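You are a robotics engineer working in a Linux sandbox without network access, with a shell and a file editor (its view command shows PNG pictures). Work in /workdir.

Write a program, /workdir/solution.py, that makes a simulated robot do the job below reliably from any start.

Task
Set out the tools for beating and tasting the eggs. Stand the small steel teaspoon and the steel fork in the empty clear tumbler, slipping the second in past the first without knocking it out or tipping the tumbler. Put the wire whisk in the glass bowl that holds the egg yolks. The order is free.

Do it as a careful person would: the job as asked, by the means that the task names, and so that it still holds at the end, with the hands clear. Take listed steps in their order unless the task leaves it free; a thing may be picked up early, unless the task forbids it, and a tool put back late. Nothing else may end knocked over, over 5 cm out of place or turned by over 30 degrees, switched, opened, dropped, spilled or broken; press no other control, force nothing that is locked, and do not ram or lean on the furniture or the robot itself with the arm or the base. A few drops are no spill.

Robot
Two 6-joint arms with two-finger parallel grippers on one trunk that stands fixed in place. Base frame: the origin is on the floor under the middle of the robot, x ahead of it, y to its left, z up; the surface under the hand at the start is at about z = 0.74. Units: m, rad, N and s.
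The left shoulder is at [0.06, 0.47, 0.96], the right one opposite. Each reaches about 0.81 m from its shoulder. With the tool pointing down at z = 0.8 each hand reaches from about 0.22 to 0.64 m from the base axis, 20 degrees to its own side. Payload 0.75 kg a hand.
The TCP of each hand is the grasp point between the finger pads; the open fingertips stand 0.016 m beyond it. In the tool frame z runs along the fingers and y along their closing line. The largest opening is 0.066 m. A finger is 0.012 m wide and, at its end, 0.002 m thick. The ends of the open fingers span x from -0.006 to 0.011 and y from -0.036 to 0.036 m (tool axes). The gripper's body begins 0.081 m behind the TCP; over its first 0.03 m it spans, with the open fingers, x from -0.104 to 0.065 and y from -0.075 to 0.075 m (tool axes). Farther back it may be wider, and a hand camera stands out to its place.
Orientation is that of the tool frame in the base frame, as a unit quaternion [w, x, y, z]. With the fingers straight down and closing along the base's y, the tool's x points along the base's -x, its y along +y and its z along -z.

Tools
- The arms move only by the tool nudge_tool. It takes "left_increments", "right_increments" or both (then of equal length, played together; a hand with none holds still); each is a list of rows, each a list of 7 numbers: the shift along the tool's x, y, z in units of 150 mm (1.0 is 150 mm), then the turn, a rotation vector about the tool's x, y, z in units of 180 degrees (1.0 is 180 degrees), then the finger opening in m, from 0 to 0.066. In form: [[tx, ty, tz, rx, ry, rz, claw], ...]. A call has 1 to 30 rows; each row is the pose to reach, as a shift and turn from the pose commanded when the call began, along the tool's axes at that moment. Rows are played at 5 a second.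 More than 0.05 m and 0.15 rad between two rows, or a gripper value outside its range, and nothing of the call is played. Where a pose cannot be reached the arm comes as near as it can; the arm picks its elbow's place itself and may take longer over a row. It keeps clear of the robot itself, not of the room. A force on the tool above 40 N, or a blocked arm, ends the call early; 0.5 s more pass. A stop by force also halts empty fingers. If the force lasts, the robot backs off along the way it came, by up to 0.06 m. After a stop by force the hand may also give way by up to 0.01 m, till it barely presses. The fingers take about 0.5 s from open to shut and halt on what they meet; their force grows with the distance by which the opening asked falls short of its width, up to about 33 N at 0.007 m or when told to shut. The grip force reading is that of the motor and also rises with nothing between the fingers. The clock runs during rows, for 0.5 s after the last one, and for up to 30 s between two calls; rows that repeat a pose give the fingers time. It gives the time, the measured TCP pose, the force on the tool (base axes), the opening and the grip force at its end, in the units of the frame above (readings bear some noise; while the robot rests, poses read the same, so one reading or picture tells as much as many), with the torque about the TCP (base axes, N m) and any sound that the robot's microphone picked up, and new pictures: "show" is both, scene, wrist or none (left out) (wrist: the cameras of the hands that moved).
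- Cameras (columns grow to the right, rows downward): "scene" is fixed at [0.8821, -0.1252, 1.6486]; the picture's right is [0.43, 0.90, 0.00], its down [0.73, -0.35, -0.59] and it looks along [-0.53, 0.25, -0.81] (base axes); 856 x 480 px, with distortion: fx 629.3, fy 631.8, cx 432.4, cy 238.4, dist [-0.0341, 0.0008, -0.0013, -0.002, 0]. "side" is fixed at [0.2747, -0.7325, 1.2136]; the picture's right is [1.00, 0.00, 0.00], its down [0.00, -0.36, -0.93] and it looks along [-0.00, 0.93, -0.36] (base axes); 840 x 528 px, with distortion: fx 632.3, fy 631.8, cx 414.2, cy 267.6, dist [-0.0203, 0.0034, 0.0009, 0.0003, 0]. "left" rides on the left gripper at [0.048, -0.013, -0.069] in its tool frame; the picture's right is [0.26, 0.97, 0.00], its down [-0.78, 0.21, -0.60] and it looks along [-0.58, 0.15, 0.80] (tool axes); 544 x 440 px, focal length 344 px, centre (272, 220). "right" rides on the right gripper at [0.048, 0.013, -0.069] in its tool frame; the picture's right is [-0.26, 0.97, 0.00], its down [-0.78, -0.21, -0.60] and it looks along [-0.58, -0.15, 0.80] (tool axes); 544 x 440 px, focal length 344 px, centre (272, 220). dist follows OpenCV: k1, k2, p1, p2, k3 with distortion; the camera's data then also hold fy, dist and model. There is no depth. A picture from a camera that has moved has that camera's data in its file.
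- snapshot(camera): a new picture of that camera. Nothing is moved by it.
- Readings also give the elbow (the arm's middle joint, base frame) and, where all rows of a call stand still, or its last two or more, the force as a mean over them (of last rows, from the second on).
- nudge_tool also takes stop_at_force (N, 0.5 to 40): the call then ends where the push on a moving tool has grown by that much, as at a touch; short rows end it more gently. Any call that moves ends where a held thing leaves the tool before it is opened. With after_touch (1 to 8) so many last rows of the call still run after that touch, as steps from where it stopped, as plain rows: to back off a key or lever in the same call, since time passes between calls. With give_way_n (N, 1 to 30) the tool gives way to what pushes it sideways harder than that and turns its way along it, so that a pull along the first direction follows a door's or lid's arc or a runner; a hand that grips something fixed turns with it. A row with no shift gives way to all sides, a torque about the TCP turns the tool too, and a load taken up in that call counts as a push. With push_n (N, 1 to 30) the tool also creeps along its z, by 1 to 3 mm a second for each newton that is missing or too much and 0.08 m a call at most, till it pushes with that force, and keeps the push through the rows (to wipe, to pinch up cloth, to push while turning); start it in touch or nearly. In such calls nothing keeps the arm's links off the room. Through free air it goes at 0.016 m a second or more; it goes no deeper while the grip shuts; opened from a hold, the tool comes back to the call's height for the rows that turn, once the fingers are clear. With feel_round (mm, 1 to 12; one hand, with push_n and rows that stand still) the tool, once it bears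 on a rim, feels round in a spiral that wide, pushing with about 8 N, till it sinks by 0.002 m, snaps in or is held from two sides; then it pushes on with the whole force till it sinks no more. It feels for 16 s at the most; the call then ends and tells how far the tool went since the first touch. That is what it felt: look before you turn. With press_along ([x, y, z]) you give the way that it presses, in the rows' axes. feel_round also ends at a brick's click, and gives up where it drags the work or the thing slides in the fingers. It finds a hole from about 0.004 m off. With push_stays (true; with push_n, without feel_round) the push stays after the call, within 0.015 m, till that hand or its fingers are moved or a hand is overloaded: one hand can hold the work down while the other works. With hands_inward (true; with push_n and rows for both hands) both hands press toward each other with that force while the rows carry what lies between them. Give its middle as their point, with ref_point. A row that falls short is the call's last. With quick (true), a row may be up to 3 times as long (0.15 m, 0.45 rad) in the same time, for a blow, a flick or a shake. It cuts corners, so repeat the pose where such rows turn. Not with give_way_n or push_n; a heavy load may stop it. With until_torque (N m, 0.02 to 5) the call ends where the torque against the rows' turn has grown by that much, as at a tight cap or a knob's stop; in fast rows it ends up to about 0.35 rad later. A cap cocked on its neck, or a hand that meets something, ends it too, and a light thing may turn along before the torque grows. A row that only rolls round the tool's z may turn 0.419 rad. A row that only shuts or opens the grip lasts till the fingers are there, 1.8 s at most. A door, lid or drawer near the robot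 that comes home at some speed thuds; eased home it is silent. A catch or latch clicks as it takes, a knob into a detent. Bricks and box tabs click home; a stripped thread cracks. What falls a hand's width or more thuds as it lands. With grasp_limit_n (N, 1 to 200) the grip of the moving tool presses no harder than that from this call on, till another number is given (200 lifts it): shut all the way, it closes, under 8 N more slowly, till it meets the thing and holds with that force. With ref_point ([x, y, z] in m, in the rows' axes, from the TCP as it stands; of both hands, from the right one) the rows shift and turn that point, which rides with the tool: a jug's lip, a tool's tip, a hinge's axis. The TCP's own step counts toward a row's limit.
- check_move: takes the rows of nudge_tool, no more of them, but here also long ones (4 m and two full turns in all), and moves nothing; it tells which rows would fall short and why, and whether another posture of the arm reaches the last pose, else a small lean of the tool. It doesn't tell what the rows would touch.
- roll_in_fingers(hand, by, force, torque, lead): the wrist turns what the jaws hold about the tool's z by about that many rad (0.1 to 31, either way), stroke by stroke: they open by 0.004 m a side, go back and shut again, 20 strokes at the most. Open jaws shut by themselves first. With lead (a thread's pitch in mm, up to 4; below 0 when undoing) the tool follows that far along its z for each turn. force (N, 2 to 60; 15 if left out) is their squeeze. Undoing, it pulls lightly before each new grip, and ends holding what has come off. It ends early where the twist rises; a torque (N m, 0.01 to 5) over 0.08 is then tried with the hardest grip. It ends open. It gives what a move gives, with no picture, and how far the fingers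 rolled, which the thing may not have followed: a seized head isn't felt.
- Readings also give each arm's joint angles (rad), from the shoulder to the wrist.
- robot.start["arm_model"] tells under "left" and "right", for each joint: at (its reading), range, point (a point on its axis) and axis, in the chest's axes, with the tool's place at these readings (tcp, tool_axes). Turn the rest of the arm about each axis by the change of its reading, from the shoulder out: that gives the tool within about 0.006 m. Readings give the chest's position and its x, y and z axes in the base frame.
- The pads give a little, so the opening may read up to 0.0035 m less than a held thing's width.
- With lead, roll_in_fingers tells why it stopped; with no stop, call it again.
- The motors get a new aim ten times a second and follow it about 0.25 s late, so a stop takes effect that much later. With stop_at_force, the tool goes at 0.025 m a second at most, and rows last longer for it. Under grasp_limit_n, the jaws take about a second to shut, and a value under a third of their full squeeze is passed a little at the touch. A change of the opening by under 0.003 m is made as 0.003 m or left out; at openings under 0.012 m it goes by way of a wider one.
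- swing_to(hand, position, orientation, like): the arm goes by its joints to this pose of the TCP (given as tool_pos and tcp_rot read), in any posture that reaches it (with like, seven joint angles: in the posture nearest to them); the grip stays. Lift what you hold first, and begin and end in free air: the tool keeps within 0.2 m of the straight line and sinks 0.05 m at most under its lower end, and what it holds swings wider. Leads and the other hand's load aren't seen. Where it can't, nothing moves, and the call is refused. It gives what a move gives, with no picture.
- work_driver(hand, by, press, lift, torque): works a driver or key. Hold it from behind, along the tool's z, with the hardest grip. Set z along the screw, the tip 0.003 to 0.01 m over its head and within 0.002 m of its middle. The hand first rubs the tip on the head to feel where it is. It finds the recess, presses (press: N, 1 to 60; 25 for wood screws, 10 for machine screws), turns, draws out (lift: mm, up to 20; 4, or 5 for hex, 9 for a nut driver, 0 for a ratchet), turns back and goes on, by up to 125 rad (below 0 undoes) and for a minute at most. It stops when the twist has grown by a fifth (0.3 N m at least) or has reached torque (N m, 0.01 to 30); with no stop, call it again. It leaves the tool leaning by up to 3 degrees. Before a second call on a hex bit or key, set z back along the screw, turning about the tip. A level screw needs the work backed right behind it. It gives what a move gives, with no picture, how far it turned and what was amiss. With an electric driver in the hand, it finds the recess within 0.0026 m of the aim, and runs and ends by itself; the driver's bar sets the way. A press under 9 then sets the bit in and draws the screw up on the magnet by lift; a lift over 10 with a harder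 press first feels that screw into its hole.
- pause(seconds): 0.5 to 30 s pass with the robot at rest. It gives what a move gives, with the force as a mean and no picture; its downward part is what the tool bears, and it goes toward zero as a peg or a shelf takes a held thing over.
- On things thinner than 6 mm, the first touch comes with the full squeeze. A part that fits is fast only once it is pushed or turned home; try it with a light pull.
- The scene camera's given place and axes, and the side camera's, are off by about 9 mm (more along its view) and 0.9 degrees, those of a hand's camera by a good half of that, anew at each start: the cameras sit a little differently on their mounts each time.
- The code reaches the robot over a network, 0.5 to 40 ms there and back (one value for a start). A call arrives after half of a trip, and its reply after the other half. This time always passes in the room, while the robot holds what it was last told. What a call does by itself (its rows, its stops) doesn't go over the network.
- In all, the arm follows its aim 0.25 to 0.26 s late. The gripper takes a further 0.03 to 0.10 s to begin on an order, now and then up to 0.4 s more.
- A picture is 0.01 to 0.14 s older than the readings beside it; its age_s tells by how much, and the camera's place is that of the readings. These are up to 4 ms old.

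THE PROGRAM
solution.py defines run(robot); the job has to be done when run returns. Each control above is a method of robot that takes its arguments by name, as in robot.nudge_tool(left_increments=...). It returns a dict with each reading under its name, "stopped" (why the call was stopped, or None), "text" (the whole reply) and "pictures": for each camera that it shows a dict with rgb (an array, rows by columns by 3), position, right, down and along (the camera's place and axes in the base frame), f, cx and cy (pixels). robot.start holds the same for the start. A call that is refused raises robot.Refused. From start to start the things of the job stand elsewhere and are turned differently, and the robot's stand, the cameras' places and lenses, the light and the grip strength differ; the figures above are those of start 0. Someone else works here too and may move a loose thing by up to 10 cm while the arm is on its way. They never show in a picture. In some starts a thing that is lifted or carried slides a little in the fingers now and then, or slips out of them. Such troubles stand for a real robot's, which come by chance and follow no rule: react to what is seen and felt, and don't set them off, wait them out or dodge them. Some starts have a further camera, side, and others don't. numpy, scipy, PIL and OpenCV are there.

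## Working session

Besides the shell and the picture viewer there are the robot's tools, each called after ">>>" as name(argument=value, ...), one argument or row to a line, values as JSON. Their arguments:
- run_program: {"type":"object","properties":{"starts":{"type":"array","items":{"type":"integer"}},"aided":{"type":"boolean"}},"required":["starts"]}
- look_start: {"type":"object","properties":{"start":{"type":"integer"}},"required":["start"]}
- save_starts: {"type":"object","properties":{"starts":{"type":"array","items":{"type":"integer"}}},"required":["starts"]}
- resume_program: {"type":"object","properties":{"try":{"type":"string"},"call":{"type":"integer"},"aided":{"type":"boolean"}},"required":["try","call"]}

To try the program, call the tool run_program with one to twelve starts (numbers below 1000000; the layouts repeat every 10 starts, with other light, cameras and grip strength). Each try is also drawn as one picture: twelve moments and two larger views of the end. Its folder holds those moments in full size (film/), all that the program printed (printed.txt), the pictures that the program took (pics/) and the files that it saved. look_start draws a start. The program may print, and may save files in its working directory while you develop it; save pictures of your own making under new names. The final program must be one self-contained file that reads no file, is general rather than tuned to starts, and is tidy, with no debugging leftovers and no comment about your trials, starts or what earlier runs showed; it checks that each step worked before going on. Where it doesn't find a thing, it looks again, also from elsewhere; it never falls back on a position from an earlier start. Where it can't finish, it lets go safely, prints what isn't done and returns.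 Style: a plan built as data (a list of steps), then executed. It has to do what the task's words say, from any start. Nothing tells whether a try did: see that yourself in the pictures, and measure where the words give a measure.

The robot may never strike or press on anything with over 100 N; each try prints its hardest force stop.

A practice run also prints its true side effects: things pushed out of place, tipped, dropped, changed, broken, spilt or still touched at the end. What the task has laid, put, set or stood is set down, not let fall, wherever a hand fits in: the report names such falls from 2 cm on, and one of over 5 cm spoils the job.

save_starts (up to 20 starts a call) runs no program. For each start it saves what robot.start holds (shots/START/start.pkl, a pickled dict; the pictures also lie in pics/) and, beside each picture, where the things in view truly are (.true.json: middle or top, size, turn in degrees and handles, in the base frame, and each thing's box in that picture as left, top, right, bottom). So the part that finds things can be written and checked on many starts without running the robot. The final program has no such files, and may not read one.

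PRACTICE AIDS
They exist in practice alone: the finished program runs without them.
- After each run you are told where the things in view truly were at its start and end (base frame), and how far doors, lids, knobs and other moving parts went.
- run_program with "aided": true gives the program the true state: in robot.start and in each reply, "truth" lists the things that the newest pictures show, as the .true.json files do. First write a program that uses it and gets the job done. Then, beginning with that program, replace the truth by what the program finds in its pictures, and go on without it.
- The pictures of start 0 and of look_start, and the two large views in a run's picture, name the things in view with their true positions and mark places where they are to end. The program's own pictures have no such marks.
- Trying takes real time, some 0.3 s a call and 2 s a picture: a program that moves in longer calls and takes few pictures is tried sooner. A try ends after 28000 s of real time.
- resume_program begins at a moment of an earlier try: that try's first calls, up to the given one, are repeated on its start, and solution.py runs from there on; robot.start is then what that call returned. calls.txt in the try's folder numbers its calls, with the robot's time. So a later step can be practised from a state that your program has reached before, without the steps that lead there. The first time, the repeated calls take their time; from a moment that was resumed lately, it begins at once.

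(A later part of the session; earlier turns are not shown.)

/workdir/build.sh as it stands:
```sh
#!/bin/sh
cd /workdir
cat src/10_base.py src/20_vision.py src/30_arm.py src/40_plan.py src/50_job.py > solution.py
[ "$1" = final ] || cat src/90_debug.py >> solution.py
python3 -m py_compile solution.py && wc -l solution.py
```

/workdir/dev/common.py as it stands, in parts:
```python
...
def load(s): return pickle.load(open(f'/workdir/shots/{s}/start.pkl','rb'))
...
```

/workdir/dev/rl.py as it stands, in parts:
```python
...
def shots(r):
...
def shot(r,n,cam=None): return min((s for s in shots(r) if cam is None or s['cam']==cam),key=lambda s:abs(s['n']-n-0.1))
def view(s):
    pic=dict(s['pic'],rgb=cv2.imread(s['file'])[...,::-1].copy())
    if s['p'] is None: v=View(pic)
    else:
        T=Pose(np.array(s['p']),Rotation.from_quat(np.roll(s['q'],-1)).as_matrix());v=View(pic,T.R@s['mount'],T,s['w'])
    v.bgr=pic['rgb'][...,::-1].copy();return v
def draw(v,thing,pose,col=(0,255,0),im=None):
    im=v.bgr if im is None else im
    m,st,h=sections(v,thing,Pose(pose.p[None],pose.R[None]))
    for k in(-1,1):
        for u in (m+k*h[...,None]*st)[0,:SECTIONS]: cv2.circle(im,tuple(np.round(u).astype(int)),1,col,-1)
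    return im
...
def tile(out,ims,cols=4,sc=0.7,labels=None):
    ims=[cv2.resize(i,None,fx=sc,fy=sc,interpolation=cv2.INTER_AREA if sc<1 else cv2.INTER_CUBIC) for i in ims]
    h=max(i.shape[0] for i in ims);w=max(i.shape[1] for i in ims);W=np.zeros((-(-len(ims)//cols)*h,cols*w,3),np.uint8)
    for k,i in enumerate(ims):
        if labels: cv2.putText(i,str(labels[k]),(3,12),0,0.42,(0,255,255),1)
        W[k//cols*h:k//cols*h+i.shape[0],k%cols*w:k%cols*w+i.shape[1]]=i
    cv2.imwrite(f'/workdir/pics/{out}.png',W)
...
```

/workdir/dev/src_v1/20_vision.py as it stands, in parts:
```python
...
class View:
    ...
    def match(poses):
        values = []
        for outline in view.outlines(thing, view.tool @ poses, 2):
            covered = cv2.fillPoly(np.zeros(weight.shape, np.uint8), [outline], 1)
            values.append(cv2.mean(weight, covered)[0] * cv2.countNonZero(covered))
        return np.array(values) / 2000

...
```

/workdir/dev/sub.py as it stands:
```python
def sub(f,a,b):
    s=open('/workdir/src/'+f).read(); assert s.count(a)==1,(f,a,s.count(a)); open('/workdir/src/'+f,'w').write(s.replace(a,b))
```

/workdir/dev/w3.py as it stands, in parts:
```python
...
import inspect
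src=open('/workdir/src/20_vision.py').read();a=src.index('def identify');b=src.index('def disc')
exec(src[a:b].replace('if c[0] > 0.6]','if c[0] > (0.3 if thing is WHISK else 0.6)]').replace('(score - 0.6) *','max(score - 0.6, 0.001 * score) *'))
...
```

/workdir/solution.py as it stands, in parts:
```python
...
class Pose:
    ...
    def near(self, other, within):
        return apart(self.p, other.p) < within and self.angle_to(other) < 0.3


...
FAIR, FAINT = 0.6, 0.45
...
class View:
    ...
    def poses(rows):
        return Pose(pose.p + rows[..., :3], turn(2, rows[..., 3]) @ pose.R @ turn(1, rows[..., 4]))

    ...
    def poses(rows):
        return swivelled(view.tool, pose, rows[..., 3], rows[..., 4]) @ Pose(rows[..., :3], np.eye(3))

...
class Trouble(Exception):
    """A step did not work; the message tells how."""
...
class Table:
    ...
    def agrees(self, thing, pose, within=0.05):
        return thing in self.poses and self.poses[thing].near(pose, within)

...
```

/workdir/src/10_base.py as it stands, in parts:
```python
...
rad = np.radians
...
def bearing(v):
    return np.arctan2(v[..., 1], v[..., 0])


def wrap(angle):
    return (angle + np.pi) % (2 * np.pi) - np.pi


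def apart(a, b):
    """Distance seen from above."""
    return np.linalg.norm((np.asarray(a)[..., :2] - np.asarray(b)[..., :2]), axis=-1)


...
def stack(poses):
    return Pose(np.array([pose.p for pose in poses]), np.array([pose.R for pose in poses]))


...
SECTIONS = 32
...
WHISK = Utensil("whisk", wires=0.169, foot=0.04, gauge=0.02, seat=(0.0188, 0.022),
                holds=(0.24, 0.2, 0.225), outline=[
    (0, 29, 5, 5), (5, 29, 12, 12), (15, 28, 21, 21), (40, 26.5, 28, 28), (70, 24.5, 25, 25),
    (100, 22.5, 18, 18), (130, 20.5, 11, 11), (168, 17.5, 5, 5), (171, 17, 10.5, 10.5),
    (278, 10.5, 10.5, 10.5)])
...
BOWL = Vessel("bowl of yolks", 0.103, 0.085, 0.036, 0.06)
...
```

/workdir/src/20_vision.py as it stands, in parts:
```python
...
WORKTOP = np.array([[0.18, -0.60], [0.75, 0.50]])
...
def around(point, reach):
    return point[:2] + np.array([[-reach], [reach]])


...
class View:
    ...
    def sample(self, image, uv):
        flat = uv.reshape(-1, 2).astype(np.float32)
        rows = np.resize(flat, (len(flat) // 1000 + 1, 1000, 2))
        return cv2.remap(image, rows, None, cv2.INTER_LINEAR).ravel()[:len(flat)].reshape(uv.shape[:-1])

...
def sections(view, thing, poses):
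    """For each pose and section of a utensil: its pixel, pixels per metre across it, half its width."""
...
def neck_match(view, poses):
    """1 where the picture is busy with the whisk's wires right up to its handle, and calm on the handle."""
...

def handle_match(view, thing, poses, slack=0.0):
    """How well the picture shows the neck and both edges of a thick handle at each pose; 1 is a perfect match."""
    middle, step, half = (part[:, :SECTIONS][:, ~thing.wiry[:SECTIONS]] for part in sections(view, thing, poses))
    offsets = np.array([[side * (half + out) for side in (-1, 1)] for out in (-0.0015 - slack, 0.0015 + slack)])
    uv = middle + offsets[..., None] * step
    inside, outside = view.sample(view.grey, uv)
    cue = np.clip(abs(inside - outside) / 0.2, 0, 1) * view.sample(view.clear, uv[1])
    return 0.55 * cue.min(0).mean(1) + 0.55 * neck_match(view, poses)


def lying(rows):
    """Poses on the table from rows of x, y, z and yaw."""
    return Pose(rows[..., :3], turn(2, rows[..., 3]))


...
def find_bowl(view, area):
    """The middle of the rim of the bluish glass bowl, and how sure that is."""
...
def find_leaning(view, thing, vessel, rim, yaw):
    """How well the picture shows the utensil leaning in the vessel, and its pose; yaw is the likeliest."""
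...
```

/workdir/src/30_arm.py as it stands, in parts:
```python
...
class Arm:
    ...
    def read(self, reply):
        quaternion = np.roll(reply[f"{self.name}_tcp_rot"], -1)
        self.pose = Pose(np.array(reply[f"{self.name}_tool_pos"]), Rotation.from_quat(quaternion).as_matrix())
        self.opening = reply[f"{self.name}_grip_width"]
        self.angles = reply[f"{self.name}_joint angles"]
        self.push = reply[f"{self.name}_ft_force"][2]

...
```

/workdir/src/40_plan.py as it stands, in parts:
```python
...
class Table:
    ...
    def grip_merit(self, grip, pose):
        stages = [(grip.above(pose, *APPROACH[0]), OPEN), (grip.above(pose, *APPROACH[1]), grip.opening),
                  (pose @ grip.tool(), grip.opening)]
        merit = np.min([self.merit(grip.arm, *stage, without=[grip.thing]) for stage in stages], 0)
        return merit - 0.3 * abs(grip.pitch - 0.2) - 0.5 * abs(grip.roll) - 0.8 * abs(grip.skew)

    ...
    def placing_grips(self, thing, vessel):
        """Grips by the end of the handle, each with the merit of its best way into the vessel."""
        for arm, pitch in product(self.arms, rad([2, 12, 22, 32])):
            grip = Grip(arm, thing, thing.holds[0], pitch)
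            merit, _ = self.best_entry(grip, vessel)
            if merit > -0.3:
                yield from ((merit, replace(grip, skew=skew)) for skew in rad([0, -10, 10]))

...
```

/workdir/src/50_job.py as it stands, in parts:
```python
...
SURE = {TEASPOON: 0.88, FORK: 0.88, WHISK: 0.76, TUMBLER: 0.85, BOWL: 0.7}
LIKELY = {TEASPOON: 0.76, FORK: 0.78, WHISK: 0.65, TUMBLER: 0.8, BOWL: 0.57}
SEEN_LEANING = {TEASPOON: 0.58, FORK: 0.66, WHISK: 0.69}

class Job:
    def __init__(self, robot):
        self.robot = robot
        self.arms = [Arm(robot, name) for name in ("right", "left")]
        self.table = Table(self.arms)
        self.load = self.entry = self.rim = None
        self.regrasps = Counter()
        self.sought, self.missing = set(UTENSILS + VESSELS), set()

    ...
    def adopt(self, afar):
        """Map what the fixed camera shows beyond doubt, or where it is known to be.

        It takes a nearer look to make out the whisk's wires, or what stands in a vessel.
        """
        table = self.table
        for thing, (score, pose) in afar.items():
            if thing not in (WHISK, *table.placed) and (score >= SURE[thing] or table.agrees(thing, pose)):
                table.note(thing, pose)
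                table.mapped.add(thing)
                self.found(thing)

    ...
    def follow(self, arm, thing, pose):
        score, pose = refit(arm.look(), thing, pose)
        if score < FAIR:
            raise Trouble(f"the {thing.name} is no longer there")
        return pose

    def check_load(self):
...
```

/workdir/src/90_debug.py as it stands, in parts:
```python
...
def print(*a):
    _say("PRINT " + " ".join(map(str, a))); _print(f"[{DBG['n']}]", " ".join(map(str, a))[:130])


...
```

```bash
cd /workdir; export OMP_NUM_THREADS=1; rm -f pics/m1.png; cat > dev/w4.py <<'E'
exec(open('/workdir/dev/rl.py').read())
ims=[];L=[]
for r,n in(('027_start55',190),('027_start55',194),('027_start55',238),('027_start65',248),('027_start65',254),('027_start68',285),('027_start68',291),('026_start56',266)):
    s=shot(r,n);v=view(s);rim,sc=find_bowl(v,WORKTOP);b,P=find_leaning(v,WHISK,BOWL,rim,rad(s['truth']['whisk']['yaw']))
    im=np.uint8(np.clip(v.bgr*(200/np.percentile(v.bgr,90)),0,255));draw(v,WHISK,P,im=im)
    ims.append(im);L.append(f"{r[-2:]}:{n} {b:.2f} neck {neck_match(v,stack([P]))[0]:.2f}")
tile('m1',ims,4,0.62,L)
E
python3 dev/w4.py
```

```text
(no output)
```

View /workdir/pics/m1.png

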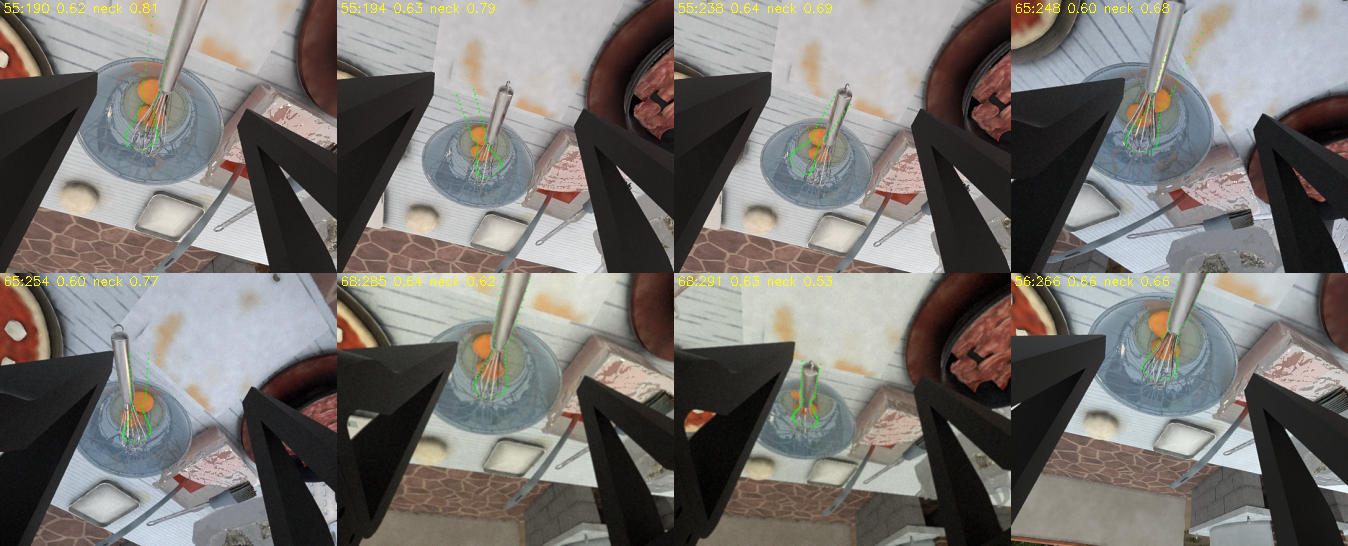

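```bash
cd /workdir; export OMP_NUM_THREADS=1; cat > dev/w5.py <<'E'
exec(open('/workdir/dev/rl.py').read())
D=[]
for d in sorted(glob.glob('/workdir/runs/02[4567]*/data.pkl')):
    r=d.split('/')[-2];cnt={}
    for s in shots(r):
        if s['cam'] not in('left','right') or not s['stack'] or s['stack'][-1] not in('look_at','sight','release') or s['load']: continue
        t=s['truth'];b=t.get('glass bowl')
        if not b: continue
        B=np.array(b['centre'])
        if apart(np.array(s['p']),B)>0.3: continue
        w=t['whisk'];full=bool(w['centre'][2]>0.8 and apart(np.array(w['centre']),B)<0.08)
        v=view(s);rim,sc=find_bowl(v,around(B,0.1))
        if sc<=0.55 or apart(rim,B)>0.07: continue
        key=(full,s['stack'][-1]);cnt[key]=cnt.get(key,0)+1
        if cnt[key]>3: continue
        D.append((s,rim,full,rad(w['yaw']) if full else 0.0))
pickle.dump(D,open('/workdir/data/bowl_checks.pkl','wb'));print(len(D),sum(d[2] for d in D))
ims=[];L=[]
for s,rim,full,yaw in [d for d in D if d[2]][::6][:8]+[d for d in D if not d[2]][::17][:4]:
    v=view(s);t=v.tint;im=np.uint8(np.dstack([np.clip(-t/0.1,0,1),np.clip(t/0.08,0,1)*(t<0.15),np.clip(t/0.08,0,1)])*255*v.clear[...,None]);ims.append(im);L.append(f"{s['run'][-2:]}:{s['n']}")
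tile('m1',ims,4,0.55,L)
E
rm -f pics/m1.png; python3 dev/w5.py
```

```text
120 52
```

View /workdir/pics/m1.png

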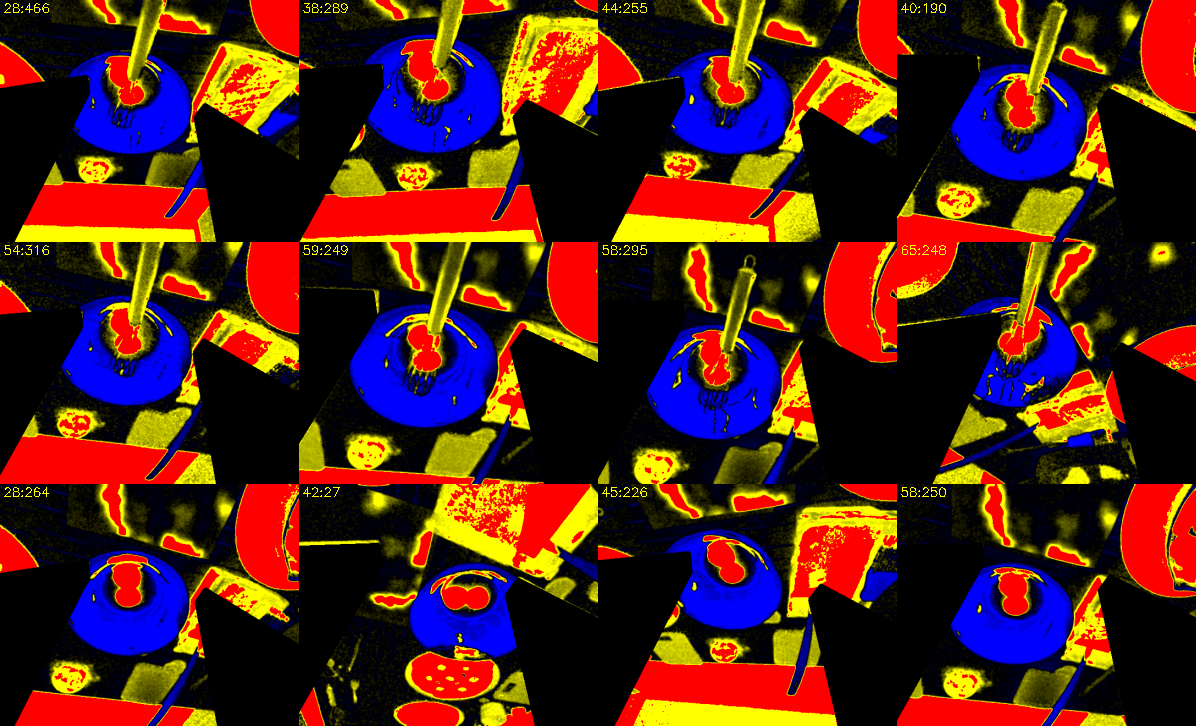

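```bash
cd /workdir; export OMP_NUM_THREADS=1; cat > dev/w6.py <<'E'
exec(open('/workdir/dev/rl.py').read())
D=pickle.load(open('/workdir/data/bowl_checks.pkl','rb'))
mode=sys.argv[1]
def new(view, thing, poses, slack=0.0):
    middle, step, half = (part[:, :SECTIONS][:, ~thing.wiry[:SECTIONS]] for part in sections(view, thing, poses))
    offsets = np.array([half * k for k in (-0.7, 0, 0.7)] + [side * (half + 0.004 + slack) for side in (-1, 1)])
    uv = middle + offsets[..., None] * step
    tint = view.sample(view.tint, uv)
    steel = np.clip(np.minimum(tint - 0.01, 0.16 - tint) / 0.02, 0, 1)
    cue = steel[:3].mean(0) - (steel[3:].mean(0) if 'm' in mode else steel[3:].max(0))
    m=np.where(view.sample(view.clear, uv).min(0) > 0.99, cue, 0.35).mean(1)
    return 0.75*m+0.3*neck_match(view,poses) if 'n' in mode else m
if mode!='old': handle_match=new
R=[]
for s,rim,full,yaw in D:
    b,P=find_leaning(view(s),WHISK,BOWL,rim,yaw);R.append((full,b,f"{s['run'][-2:]}:{s['n']}{s['stack'][-1][0]}",np.degrees(wrap(bearing(P.R[:,0])-yaw))))
print(mode,'full',*[f"{b:.2f}@{n}" for f,b,n,_ in sorted(R,key=lambda r:r[1]) if f][:14],'med',np.median([r[1] for r in R if r[0]]).round(2),'yawsd',np.std([r[3] for r in R if r[0]]).round(1))
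print(mode,'empty',*[f"{b:.2f}@{n}" for f,b,n,_ in sorted(R,key=lambda r:-r[1]) if not f][:8])
E
(python3 dev/w6.py m; python3 dev/w6.py x) > data/w6a.txt & (python3 dev/w6.py mn; python3 dev/w6.py old) > data/w6b.txt; wait; cat data/w6a.txt data/w6b.txt
```

```text
m full 0.35@65:296l 0.71@56:266r 0.75@47:380r 0.75@65:254l 0.75@57:280r 0.75@47:366r 0.76@61:340r 0.77@67:253r 0.79@36:353r 0.79@40:274r 0.80@38:289r 0.81@42:302r 0.81@51:208r 0.81@46:274r med 0.86 yawsd 5.2
m empty 0.51@63:149s 0.51@50:146s 0.50@28:264s 0.50@60:149s 0.49@42:27l 0.49@58:250s 0.47@62:337s 0.47@47:277s
x full 0.35@65:296l 0.65@55:212l 0.65@47:380r 0.69@56:266r 0.70@67:253r 0.71@47:366r 0.72@56:288l 0.72@36:353r 0.72@57:280r 0.73@56:270l 0.73@57:284l 0.74@65:254l 0.74@54:316r 0.75@46:274r med 0.81 yawsd 5.3
x empty 0.51@63:149s 0.48@42:27l 0.47@40:149s 0.47@47:277s 0.47@50:146s 0.47@58:250s 0.47@28:264s 0.46@44:24l
mn full 0.27@65:296l 0.67@55:212l 0.72@47:380r 0.72@56:266r 0.73@65:254l 0.73@55:194l 0.73@47:366r 0.74@56:270l 0.74@40:274r 0.75@55:190r 0.75@38:293l 0.76@57:280r 0.76@68:285r 0.77@67:253r med 0.8 yawsd 5.9
mn empty 0.56@47:277s 0.55@62:337s 0.55@50:146s 0.55@28:264s 0.54@60:149s 0.53@58:250s 0.52@47:253s 0.52@29:27l
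old full 0.08@65:296l 0.58@35:197r 0.60@65:254l 0.60@65:248r 0.62@55:212l 0.63@55:194l 0.63@68:291l 0.63@55:238l 0.64@55:190r 0.65@68:285r 0.66@28:466r 0.66@56:266r 0.67@57:280r 0.67@38:289r med 0.76 yawsd 6.9
old empty 0.62@28:315s 0.58@47:253s 0.58@47:324s 0.57@48:194s 0.57@28:264s 0.55@28:369s 0.55@69:58r 0.55@41:169s
```

```bash
cd /workdir; export OMP_NUM_THREADS=1; python3 - <<'E'
exec(open('/workdir/dev/sub.py').read())
s=open('/workdir/src/20_vision.py').read();a=s.index('def handle_match');b=s.index('def lying(')
s=s[:a]+'''def handle_match(view, thing, poses, slack=0.0):
    """How well the picture shows a thick handle, as a band in the hue of steel, at each pose; 1 is a perfect match."""
    middle, step, half = (part[:, :SECTIONS][:, ~thing.wiry[:SECTIONS]] for part in sections(view, thing, poses))
    beside = half + 0.004 + slack
    uv = middle + np.array([-beside, beside] + [half * k for k in (-0.7, 0, 0.7)])[..., None] * step
    tint = view.sample(view.tint, uv)
    steel = np.clip(np.minimum(tint - 0.01, 0.16 - tint) / 0.02, 0, 1)
    seen = view.sample(view.clear, uv).min(0) > 0.99
    return np.where(seen, steel[2:].mean(0) - steel[:2].mean(0), 0.35).mean(1)


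'''+s[b:]
open('/workdir/src/20_vision.py','w').write(s)
sub('50_job.py','FORK: 0.66, WHISK: 0.69}','FORK: 0.66, WHISK: 0.63}')
E
grep -E "TRUE (teas|fork)|PRINT|identify|direct|grasp\(|refit" runs/027_start68/trace.txt | awk -F'[][ ]' '$2<=43' | sed -E 's/ [0-9]+s\] */ /; s/identify\(.*-> /id /; s/ \[[0-9.]+s\]//; s/, whisk:[^>]*>\)//; s/ sl-?[0-9]+//g; s/ 0\.7[34][0-9]? ?\]/]/g' | tr -s ' ' | cut -c1-150
```

```text
[0 TRUE teaspoon [0.396, -0.049,] yaw 169.0 tilt 0 slope 0
[0 TRUE fork [0.44, -0.12, 0.751] yaw 0.0 tilt 0 slope -8
[5 id {teaspoon:(0.747, <[ 0.453 -0.434 ] yaw89>), fork:(0.959, <[ 0.418 -0.118 ] yaw2>)}
[7 id {whisk:(0.652, <[ 0.461 -0.322 ] yaw85>)}
[10 id {whisk:(0.472, <[0.587 0.19 ] yaw-6>)}
[13 id {whisk:(0.682, <[ 0.457 -0.327 ] yaw86>)}
[16 id {teaspoon:(0.834, <[ 0.393 -0.029 ] yaw161>), fork:(0.774, <[ 0.42 -0.11 ] yaw-7>)}
[18 id {teaspoon:(0.864, <[ 0.368 -0.059 ] yaw166>), fork:(0.846, <[ 0.389 -0.123 ] yaw-1>)}
[18 direct(teaspoon, tumbler, <[ 0.396 -0.057 ] yaw166>) -> (0.072, G(right teaspoon s=0.113 a=2 r=0 k=0))
[18 direct(teaspoon, tumbler, <[0.305 0. ] yaw90>) -> (0.959, G(right teaspoon s=0.113 a=12 r=0 k=0))
[18 grasp(G(right teaspoon s=0.068 a=0 r=-12 k=0))
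[21 id {teaspoon:(0.820, <[ 0.392 -0.044 ] yaw162>)}
[24 TRUE teaspoon [0.375, -0.011,] yaw 170.0 tilt 10 slope 0
[25 TRUE teaspoon [0.362, 0.013,] yaw 170.0 tilt 18 slope 0
[25 refit(teaspoon, <[ 0.392 -0.044 ] yaw162>) -> (0.013, <[ 0.391 -0.046 ] yaw169>)
[25 PRINT teaspoon: the teaspoon is no longer there
[28 id {teaspoon:(0.909, <[ 0.417 -0.124 ] yaw7>), fork:(0.838, <[ 0.454 -0.399 ] yaw89>)}
[28 direct(teaspoon, tumbler, <[ 0.418 -0.121 ] yaw7>) -> (0.075, G(right teaspoon s=0.113 a=12 r=0 k=0))
[28 direct(teaspoon, tumbler, <[ 0.355 -0.2 ] yaw15>) -> (0.927, G(right teaspoon s=0.113 a=2 r=0 k=0))
[28 grasp(G(right teaspoon s=0.068 a=12 r=0 k=0))
[30 id {fork:(0.878, <[ 0.426 -0.126 ] yaw-6>)}
[30 PRINT teaspoon: the teaspoon is no longer there
[32 id {teaspoon:(0.914, <[ 0.418 -0.122 ] yaw6>), fork:(0.830, <[ 0.453 -0.413 ] yaw89>)}
[32 direct(teaspoon, tumbler, <[ 0.418 -0.121 ] yaw6>) -> (0.075, G(right teaspoon s=0.113 a=12 r=0 k=0))
[32 direct(teaspoon, tumbler, <[ 0.355 -0.075 ] yaw0>) -> (0.953, G(right teaspoon s=0.113 a=12 r=0 k=0))
[32 grasp(G(right teaspoon s=0.068 a=-12 r=0 k=0))
[34 id {fork:(0.951, <[ 0.428 -0.12 ] yaw-6>)}
[34 PRINT teaspoon: the teaspoon is no longer there
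[36 id {teaspoon:(0.919, <[ 0.418 -0.12 ] yaw7>), fork:(0.841, <[ 0.453 -0.42 ] yaw90>)}
[36 direct(teaspoon, tumbler, <[ 0.418 -0.12 ] yaw7>) -> (0.047, G(right teaspoon s=0.113 a=22 r=0 k=0))
[36 direct(teaspoon, tumbler, <[ 0.355 -0.175 ] yaw0>) -> (0.917, G(right teaspoon s=0.113 a=12 r=0 k=0))
[36 grasp(G(right teaspoon s=0.068 a=12 r=0 k=0))
[38 id {fork:(0.913, <[ 0.429 -0.127 ] yaw-6>)}
[38 PRINT teaspoon: the teaspoon is no longer there
[40 id {teaspoon:(0.912, <[ 0.418 -0.122 ] yaw7>), fork:(0.843, <[ 0.454 -0.402 ] yaw88>)}
[40 direct(teaspoon, tumbler, <[ 0.418 -0.121 ] yaw7>) -> (0.031, G(right teaspoon s=0.113 a=22 r=0 k=0))
[40 direct(teaspoon, tumbler, <[ 0.405 -0.05 ] yaw0>) -> (0.858, G(right teaspoon s=0.113 a=12 r=0 k=10))
[40 grasp(G(right teaspoon s=0.068 a=12 r=12 k=0))
[42 id {teaspoon:(0.634, <[0.385 0.026] yaw158>), fork:(0.871, <[ 0.433 -0.127 ] yaw-7>)}
[42 PRINT teaspoon: the teaspoon does not lie as expected
```

```bash
cd /workdir; grep -E "TRUE (teas|tumb)|PRINT|identify.*teaspoon:|direct|grasp\(|rim_past|held_at|bring\(|lower\(|find_leaning\((teas|fork)" runs/027_start68/trace.txt | awk -F'[][ ]' '$2>=286' | sed -E 's/ [0-9]+s\] */ /; s/identify\(.*-> /id /; s/ \[[0-9.]+s\]//; s/, whisk:[^>]*>\)//; s/ sl-?[0-9]+//g; s/ 0\.7[34][0-9]? ?\]/]/g; s/find_leaning\(([a-z]*), .*-> /lean \1 /; s/held_at.*-> /held /; s/rim_past.*-> /rim /' | tr -s ' ' | cut -c1-130 | awk '!/TRUE teas/ || (++k%3==1)' | head -90
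```

```text
[293 lean fork (0.636, <[0.396 0.058 0.843] yaw-60>)
[297 lean fork (0.483, <[0.41 0.068 0.845] yaw-80>)
[303 id {teaspoon:(0.848, <[0.432 0.351] yaw-89>)}
[305 id {teaspoon:(0.609, <[0.465 0.075] yaw-119>)}
[307 id {teaspoon:(0.609, <[0.416 0.19 ] yaw163>)}
[310 id {teaspoon:(0.727, <[ 0.442 -0.049 ] yaw86>)}
[312 direct(teaspoon, tumbler, <[ 0.316 -0.092 ] yaw13>) -> (0.633, G(right teaspoon s=0.113 a=2 r=0 k=0))
[316 lean fork (0.653, <[0.412 0.07 0.809] yaw-91>)
[316 grasp(G(right teaspoon s=0.113 a=2 r=0 k=0))
[319 PRINT teaspoon: the teaspoon is no longer there
[325 lean fork (0.780, <[0.433 0.095 0.845] yaw-87>)
[327 id {teaspoon:(0.629, <[0.577 0.328] yaw-107>)}
[329 lean fork (0.733, <[0.414 0.098 0.834] yaw-90>)
[329 id {teaspoon:(0.659, <[0.347 0.037] yaw163>)}
[333 id {teaspoon:(0.631, <[0.447 0.223] yaw-90>)}
[335 id {teaspoon:(0.619, <[0.552 0.21 ] yaw-119>)}
[347 lean fork (0.494, <[0.409 0.075 0.823] yaw-81>)
[347 id {teaspoon:(0.622, <[ 0.347 -0.005 ] yaw168>)}
[349 id {teaspoon:(0.627, <[ 0.457 -0.076 ] yaw94>)}
[354 id {teaspoon:(0.629, <[0.464 0.142] yaw-94>)}
[356 id {teaspoon:(0.614, <[0.479 0.157] yaw-104>)}
[358 id {teaspoon:(0.755, <[0.397 0.423] yaw-79>)}
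[362 lean fork (0.325, <[0.447 0.432 0.846] yaw-112>)
[365 lean fork (0.379, <[0.42 0.071 0.847] yaw-100>)
[365 PRINT teaspoon: the teaspoon or the tumbler is nowhere to be seen
[371 lean fork (0.852, <[0.417 0.089 0.859] yaw-89>)
[371 id {teaspoon:(0.604, <[0.343 0.064] yaw168>)}
[375 lean fork (0.744, <[0.409 0.081 0.846] yaw-92>)
[375 id {teaspoon:(0.689, <[0.351 0.032] yaw163>)}
[377 id {teaspoon:(0.629, <[0.505 0.205] yaw-65>)}
[379 id {teaspoon:(0.719, <[0.506 0.315] yaw82>)}
[381 id {teaspoon:(0.712, <[0.523 0.15 ] yaw59>)}
[394 id {teaspoon:(0.607, <[0.712 0.055] yaw156>)}
[396 lean fork (0.382, <[0.396 0.073 0.848] yaw-75>)
[398 lean fork (0.723, <[0.408 0.075 0.816] yaw-77>)
[398 id {teaspoon:(0.764, <[ 0.35 -0.007 ] yaw167>)}
[398 direct(teaspoon, tumbler, <[ 0.356 -0.014 ] yaw167>) -> (-1.203, G(right teaspoon s=0.113 a=12 r=0 k=0))
[398 direct(teaspoon, tumbler, <[ 0.405 -0.125 ] yaw120>) -> (0.947, G(right teaspoon s=0.113 a=2 r=0 k=0))
[398 grasp(G(right teaspoon s=0.056 a=-12 r=-22 k=12))
[402 id {teaspoon:(0.650, <[0.361 0.014] yaw161>)}
[422 held G(right teaspoon s=0.051 a=-6 r=-22 k=0)
[424 TRUE teaspoon [0.356, 0.018, 0.751] yaw -177.0 tilt 66 slope -6
[427 TRUE teaspoon [0.397, -0.111, 0.81] yaw 135.0 tilt 70 slope -3
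[430 TRUE teaspoon [0.398, -0.112, 0.774] yaw 135.0 tilt 70 slope -3
[433 TRUE teaspoon [0.396, -0.113, 0.765] yaw 135.0 tilt 70 slope -3
[439 TRUE teaspoon [0.396, -0.113, 0.751] yaw 135.0 tilt 70 slope -3
[446 lean fork (0.602, <[0.426 0.069 0.811] yaw-79>)
[446 grasp(G(right teaspoon s=0.113 a=2 r=0 k=0))
[448 id {teaspoon:(0.779, <[ 0.394 -0.101 ] yaw127>)}
[468 held G(right teaspoon s=0.110 a=2 r=0 k=0)
[470 bring(tumbler)
[471 TRUE teaspoon [0.425, 0.041, 0.97] yaw -137.0 tilt 73 slope 67
[474 rim ([0.419 0.039 0.816], 0.355)
[474 PRINT teaspoon: the tumbler is no longer there
[477 TRUE teaspoon [0.353, -0.103, 0.799] yaw 151.0 tilt 93 slope 0
[480 TRUE teaspoon [0.353, -0.101, 0.764] yaw 152.0 tilt 92 slope 0
[485 TRUE teaspoon [0.353, -0.101, 0.753] yaw 152.0 tilt 92 slope 0
[495 id {teaspoon:(0.829, <[ 0.329 -0.124 ] yaw156>)}
[497 id {teaspoon:(0.892, <[ 0.321 -0.118 ] yaw151>)}
[497 direct(teaspoon, tumbler, <[ 0.355 -0.1 ] yaw135>) -> (0.996, G(right teaspoon s=0.113 a=12 r=0 k=0))
[501 lean fork (0.699, <[0.413 0.082 0.815] yaw-69>)
[501 grasp(G(right teaspoon s=0.113 a=12 r=0 k=0))
[503 id {teaspoon:(0.744, <[ 0.344 -0.098 ] yaw150>)}
[523 held G(right teaspoon s=0.110 a=11 r=0 k=0)
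[524 TRUE teaspoon [0.344, -0.118,] yaw 153.0 tilt 15 slope 0
[525 bring(tumbler)
[526 PRINT teaspoon: the right arm was stopped: stopped in row 5 (right hand): the held thing left the tool; the commanded pose is
[531 id {teaspoon:(0.862, <[ 0.362 -0.152 ] yaw143>)}
[531 direct(teaspoon, tumbler, <[ 0.362 -0.15 ] yaw143>) -> (0.945, G(right teaspoon s=0.113 a=2 r=0 k=0))
[535 lean fork (0.647, <[0.433 0.071 0.816] yaw-84>)
[535 grasp(G(right teaspoon s=0.113 a=2 r=0 k=0))
[537 id {teaspoon:(0.776, <[ 0.367 -0.111 ] yaw137>)}
[559 held G(right teaspoon s=0.110 a=1 r=0 k=0)
[561 TRUE teaspoon [0.363, -0.133, 0.797] yaw 141.0 tilt 11 slope 0
[561 bring(tumbler)
[565 rim None
[566 held G(right teaspoon s=0.112 a=1 r=0 k=0)
[566 lower(tumbler)
[568 TRUE teaspoon [0.43, 0.054, 0.897] yaw -151.0 tilt 93 slope 74
[570 rim None
[573 TRUE teaspoon [0.426, 0.056, 0.836] yaw -151.0 tilt 93 slope 74
[576 TRUE teaspoon [0.427, 0.064, 0.81] yaw -120.0 tilt 53 slope 51
[579 lean teaspoon (0.724, <[0.44 0.032 0.801] yaw-133>)
[579 lean fork (0.668, <[0.439 0.048 0.839] yaw-91>)
```

```bash
cd /workdir; python3 - <<'E'
exec(open('/workdir/dev/sub.py').read())
sub('50_job.py','''        self.regrasps = Counter()
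''','''        self.regrasps, self.refuted = Counter(), []
''')
sub('50_job.py','''        It takes a nearer look to make out the whisk's wires, or what stands in a vessel.
        """
        table = self.table
        for thing, (score, pose) in afar.items():
            if thing not in (WHISK, *table.placed) and (score >= SURE[thing] or table.agrees(thing, pose)):
''','''        It takes a nearer look to make out the whisk's wires or what stands in a vessel,
        and to believe in a place where a hand has looked in vain.
        """
        table = self.table
        for thing, (score, pose) in afar.items():
            unproven = [WHISK, *table.placed] + [sought for sought, place in self.refuted if pose.near(place, 0.03)]
            if thing not in unproven and (score >= SURE[thing] or table.agrees(thing, pose)):
''')
sub('50_job.py','''        if score < FAIR:
            raise Trouble(f"the {thing.name} is no longer there")
        table.align''','''        if score < FAIR:
            self.refuted.append((thing, table.poses[thing]))
            raise Trouble(f"the {thing.name} is no longer there")
        table.align''')
E
./build.sh final; python3 -m pyflakes solution.py 2>&1 | head; awk 'length>120{print FILENAME": "FNR": "length}' solution.py; python3 - <<'E'
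import ast,re
src=open('/workdir/solution.py').read();t=ast.parse(src)
names=[n.name for n in ast.walk(t) if isinstance(n,(ast.FunctionDef,ast.ClassDef))]
for n in t.body:
    if isinstance(n,ast.Assign):
        names+=[x.id for x in ast.walk(n) if isinstance(x,ast.Name) and isinstance(x.ctx,ast.Store)]
    if isinstance(n,(ast.Import,ast.ImportFrom)): names+=[a.asname or a.name for a in n.names]
print('unused',[n for n in names if len(re.findall(r'\b'+n+r'\b',src))<2 and not n.startswith('__')])
attrs={n.attr for n in ast.walk(t) if isinstance(n,ast.Attribute) and isinstance(n.ctx,ast.Store)}
load={n.attr for n in ast.walk(t) if isinstance(n,ast.Attribute) and isinstance(n.ctx,ast.Load)}
print('attrs',attrs-load)
for f in ast.walk(t):
    if isinstance(f,ast.FunctionDef):
        used={x.id for x in ast.walk(f) if isinstance(x,ast.Name) and isinstance(x.ctx,ast.Load)}
        st={x.id for x in ast.walk(f) if isinstance(x,ast.Name) and isinstance(x.ctx,ast.Store)}|{a.arg for a in f.args.args}
        u=st-used-{'_','self'}
        if u: print(f.name,u)
E
grep -nE "open\(|pickle|truth|print\(" solution.py
```

```text
1486 solution.py
python3.13: No module named pyflakes
solution.py: 1004: 121
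unused ['run']
attrs set()
1480:            print(f"{goal[0].name}: {trouble}")
1486:            print(f"Not done: the {thing.name} was not seen in the {vessel.name}.")
```

```bash
cd /workdir && awk 'length > 120 {print FILENAME": "FNR": "$0}' solution.py src/*.py; ls src; cat build.sh
```

```text
solution.py: 1004:         options = [(self.grip_merit(grip, pose), entering, grip) for entering, grip in self.placing_grips(thing, vessel)]
src/40_plan.py: 216:         options = [(self.grip_merit(grip, pose), entering, grip) for entering, grip in self.placing_grips(thing, vessel)]
src/90_debug.py: 13:     if isinstance(x, Grip): return f"G({x.arm.name} {x.thing.name} s={x.along:.3f} a={np.degrees(x.pitch):.0f} r={np.degrees(x.roll):.0f} k={np.degrees(x.skew):.0f})"
src/90_debug.py: 62:                 if old is None or np.linalg.norm(np.subtract(old['centre'], x['centre'])) > 0.0025 or abs(old.get('tilt', 0) - x.get('tilt', 0)) > 2:
src/90_debug.py: 63:                     _say(f"   TRUE {x['name']} {x['centre']} yaw {x.get('yaw')} tilt {x.get('tilt')}" + (f" slope {np.degrees(np.arcsin(unit(np.subtract(x['handles'][0], x['centre']))[2])):.0f}" if x.get('handles') else ''))
src/90_debug.py: 65:         DBG['calls'].append(dict(n=DBG['n'], stack=list(DBG['stack']), **{k: v for k, v in r.items() if k not in ('pictures', 'truth', 'text', 'arm_model')}))
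src/90_debug.py: 67:             _say("   SOUND " + " | ".join(l for l in r['text'].splitlines() if any(w in l for w in ('sound', 'heard', 'thud', 'microphone')))[:200])
src/90_debug.py: 72:             DBG['shots'].append(dict(n=DBG['n'], cam=cam, pic={k: v for k, v in pic.items() if k != 'rgb'}, stack=list(DBG['stack']),
src/90_debug.py: 73:                 p=r.get(f'{cam}_tool_pos'), q=r.get(f'{cam}_tcp_rot'), w=r.get(f'{cam}_grip_width'), mount=arm.mount if arm else None,
src/90_debug.py: 75:                 rim=job and job.rim, offset=job and job.table.offset, poses=job and {k.name: (v.p, v.R) for k, v in job.table.poses.items()}))
src/90_debug.py: 81:             if 'out of reach' in r.get('text', ''): _say('   SHORT ' + [l for l in r['text'].splitlines() if 'out of reach' in l][0][:200])
src/90_debug.py: 90:         extra = f" err {(self.pose.p - a[0].p) * 1000} {np.degrees(self.pose.angle_to(a[0])):.1f}deg" if name == 'steer' else f" {_f(a)}"
src/90_debug.py: 91:         _say(f"{self.name}.{name} p={self.pose.p} lag={((self.pose.p - self.aim.p) * 1000).round()} w={self.opening} F={DBG['calls'][-1].get(self.name + '_ft_force')}{extra}")
src/90_debug.py: 111: for _n in ('survey', 'look_at', 'grasp', 'set_down', 'sight', 'bring', 'lower', 'release', 'attempt', 'travel'): _trace(Job, _n, True)
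10_base.py
20_vision.py
30_arm.py
40_plan.py
50_job.py
90_debug.py
#!/bin/sh
cd /workdir
cat src/10_base.py src/20_vision.py src/30_arm.py src/40_plan.py src/50_job.py > solution.py
[ "$1" = final ] || cat src/90_debug.py >> solution.py
python3 -m py_compile solution.py && wc -l solution.py
```

```bash
cd /workdir && sed -n 208,226p src/40_plan.py
```

```text
        for arm, pitch in product(self.arms, rad([2, 12, 22, 32])):
            grip = Grip(arm, thing, thing.holds[0], pitch)
            merit, _ = self.best_entry(grip, vessel)
            if merit > -0.3:
                yield from ((merit, replace(grip, skew=skew)) for skew in rad([0, -10, 10]))

    def direct(self, thing, vessel, pose):
        """The best grip for taking the utensil from that pose straight to its vessel, after its merit."""
        options = [(self.grip_merit(grip, pose), entering, grip) for entering, grip in self.placing_grips(thing, vessel)]
        if not options:
            raise Trouble(f"no arm finds a way into the {vessel.name}")
        *merits, grip = options[self.choose([min(merits) + 0.3 * sum(merits) for *merits, _ in options])]
        return min(merits), grip

    def stopover(self, thing, vessel, grips):
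        """The best free spot to move the utensil to with one of these grips: merit, grip, pose."""
        spots = table_grid(WORKTOP, 0.025).reshape(-1, 3)
        spots = spots[self.room(spots) > 0.03]
        rows = np.concatenate([np.c_[spots, np.full(len(spots), yaw)] for yaw in rad(np.arange(0, 360, 15))])
```

```bash
cd /workdir && python3 - <<'E'
p='src/40_plan.py'
s=open(p).read()
a="        options = [(self.grip_merit(grip, pose), entering, grip) for entering, grip in self.placing_grips(thing, vessel)]\n"
b="        options = [(self.grip_merit(grip, pose), entering, grip)\n                   for entering, grip in self.placing_grips(thing, vessel)]\n"
assert s.count(a)==1
open(p,'w').write(s.replace(a,b))
E
./build.sh final; awk 'length > 120' solution.py | wc -l; cp solution.py dev/final_v1.py
```

```text
1487 solution.py
0
```

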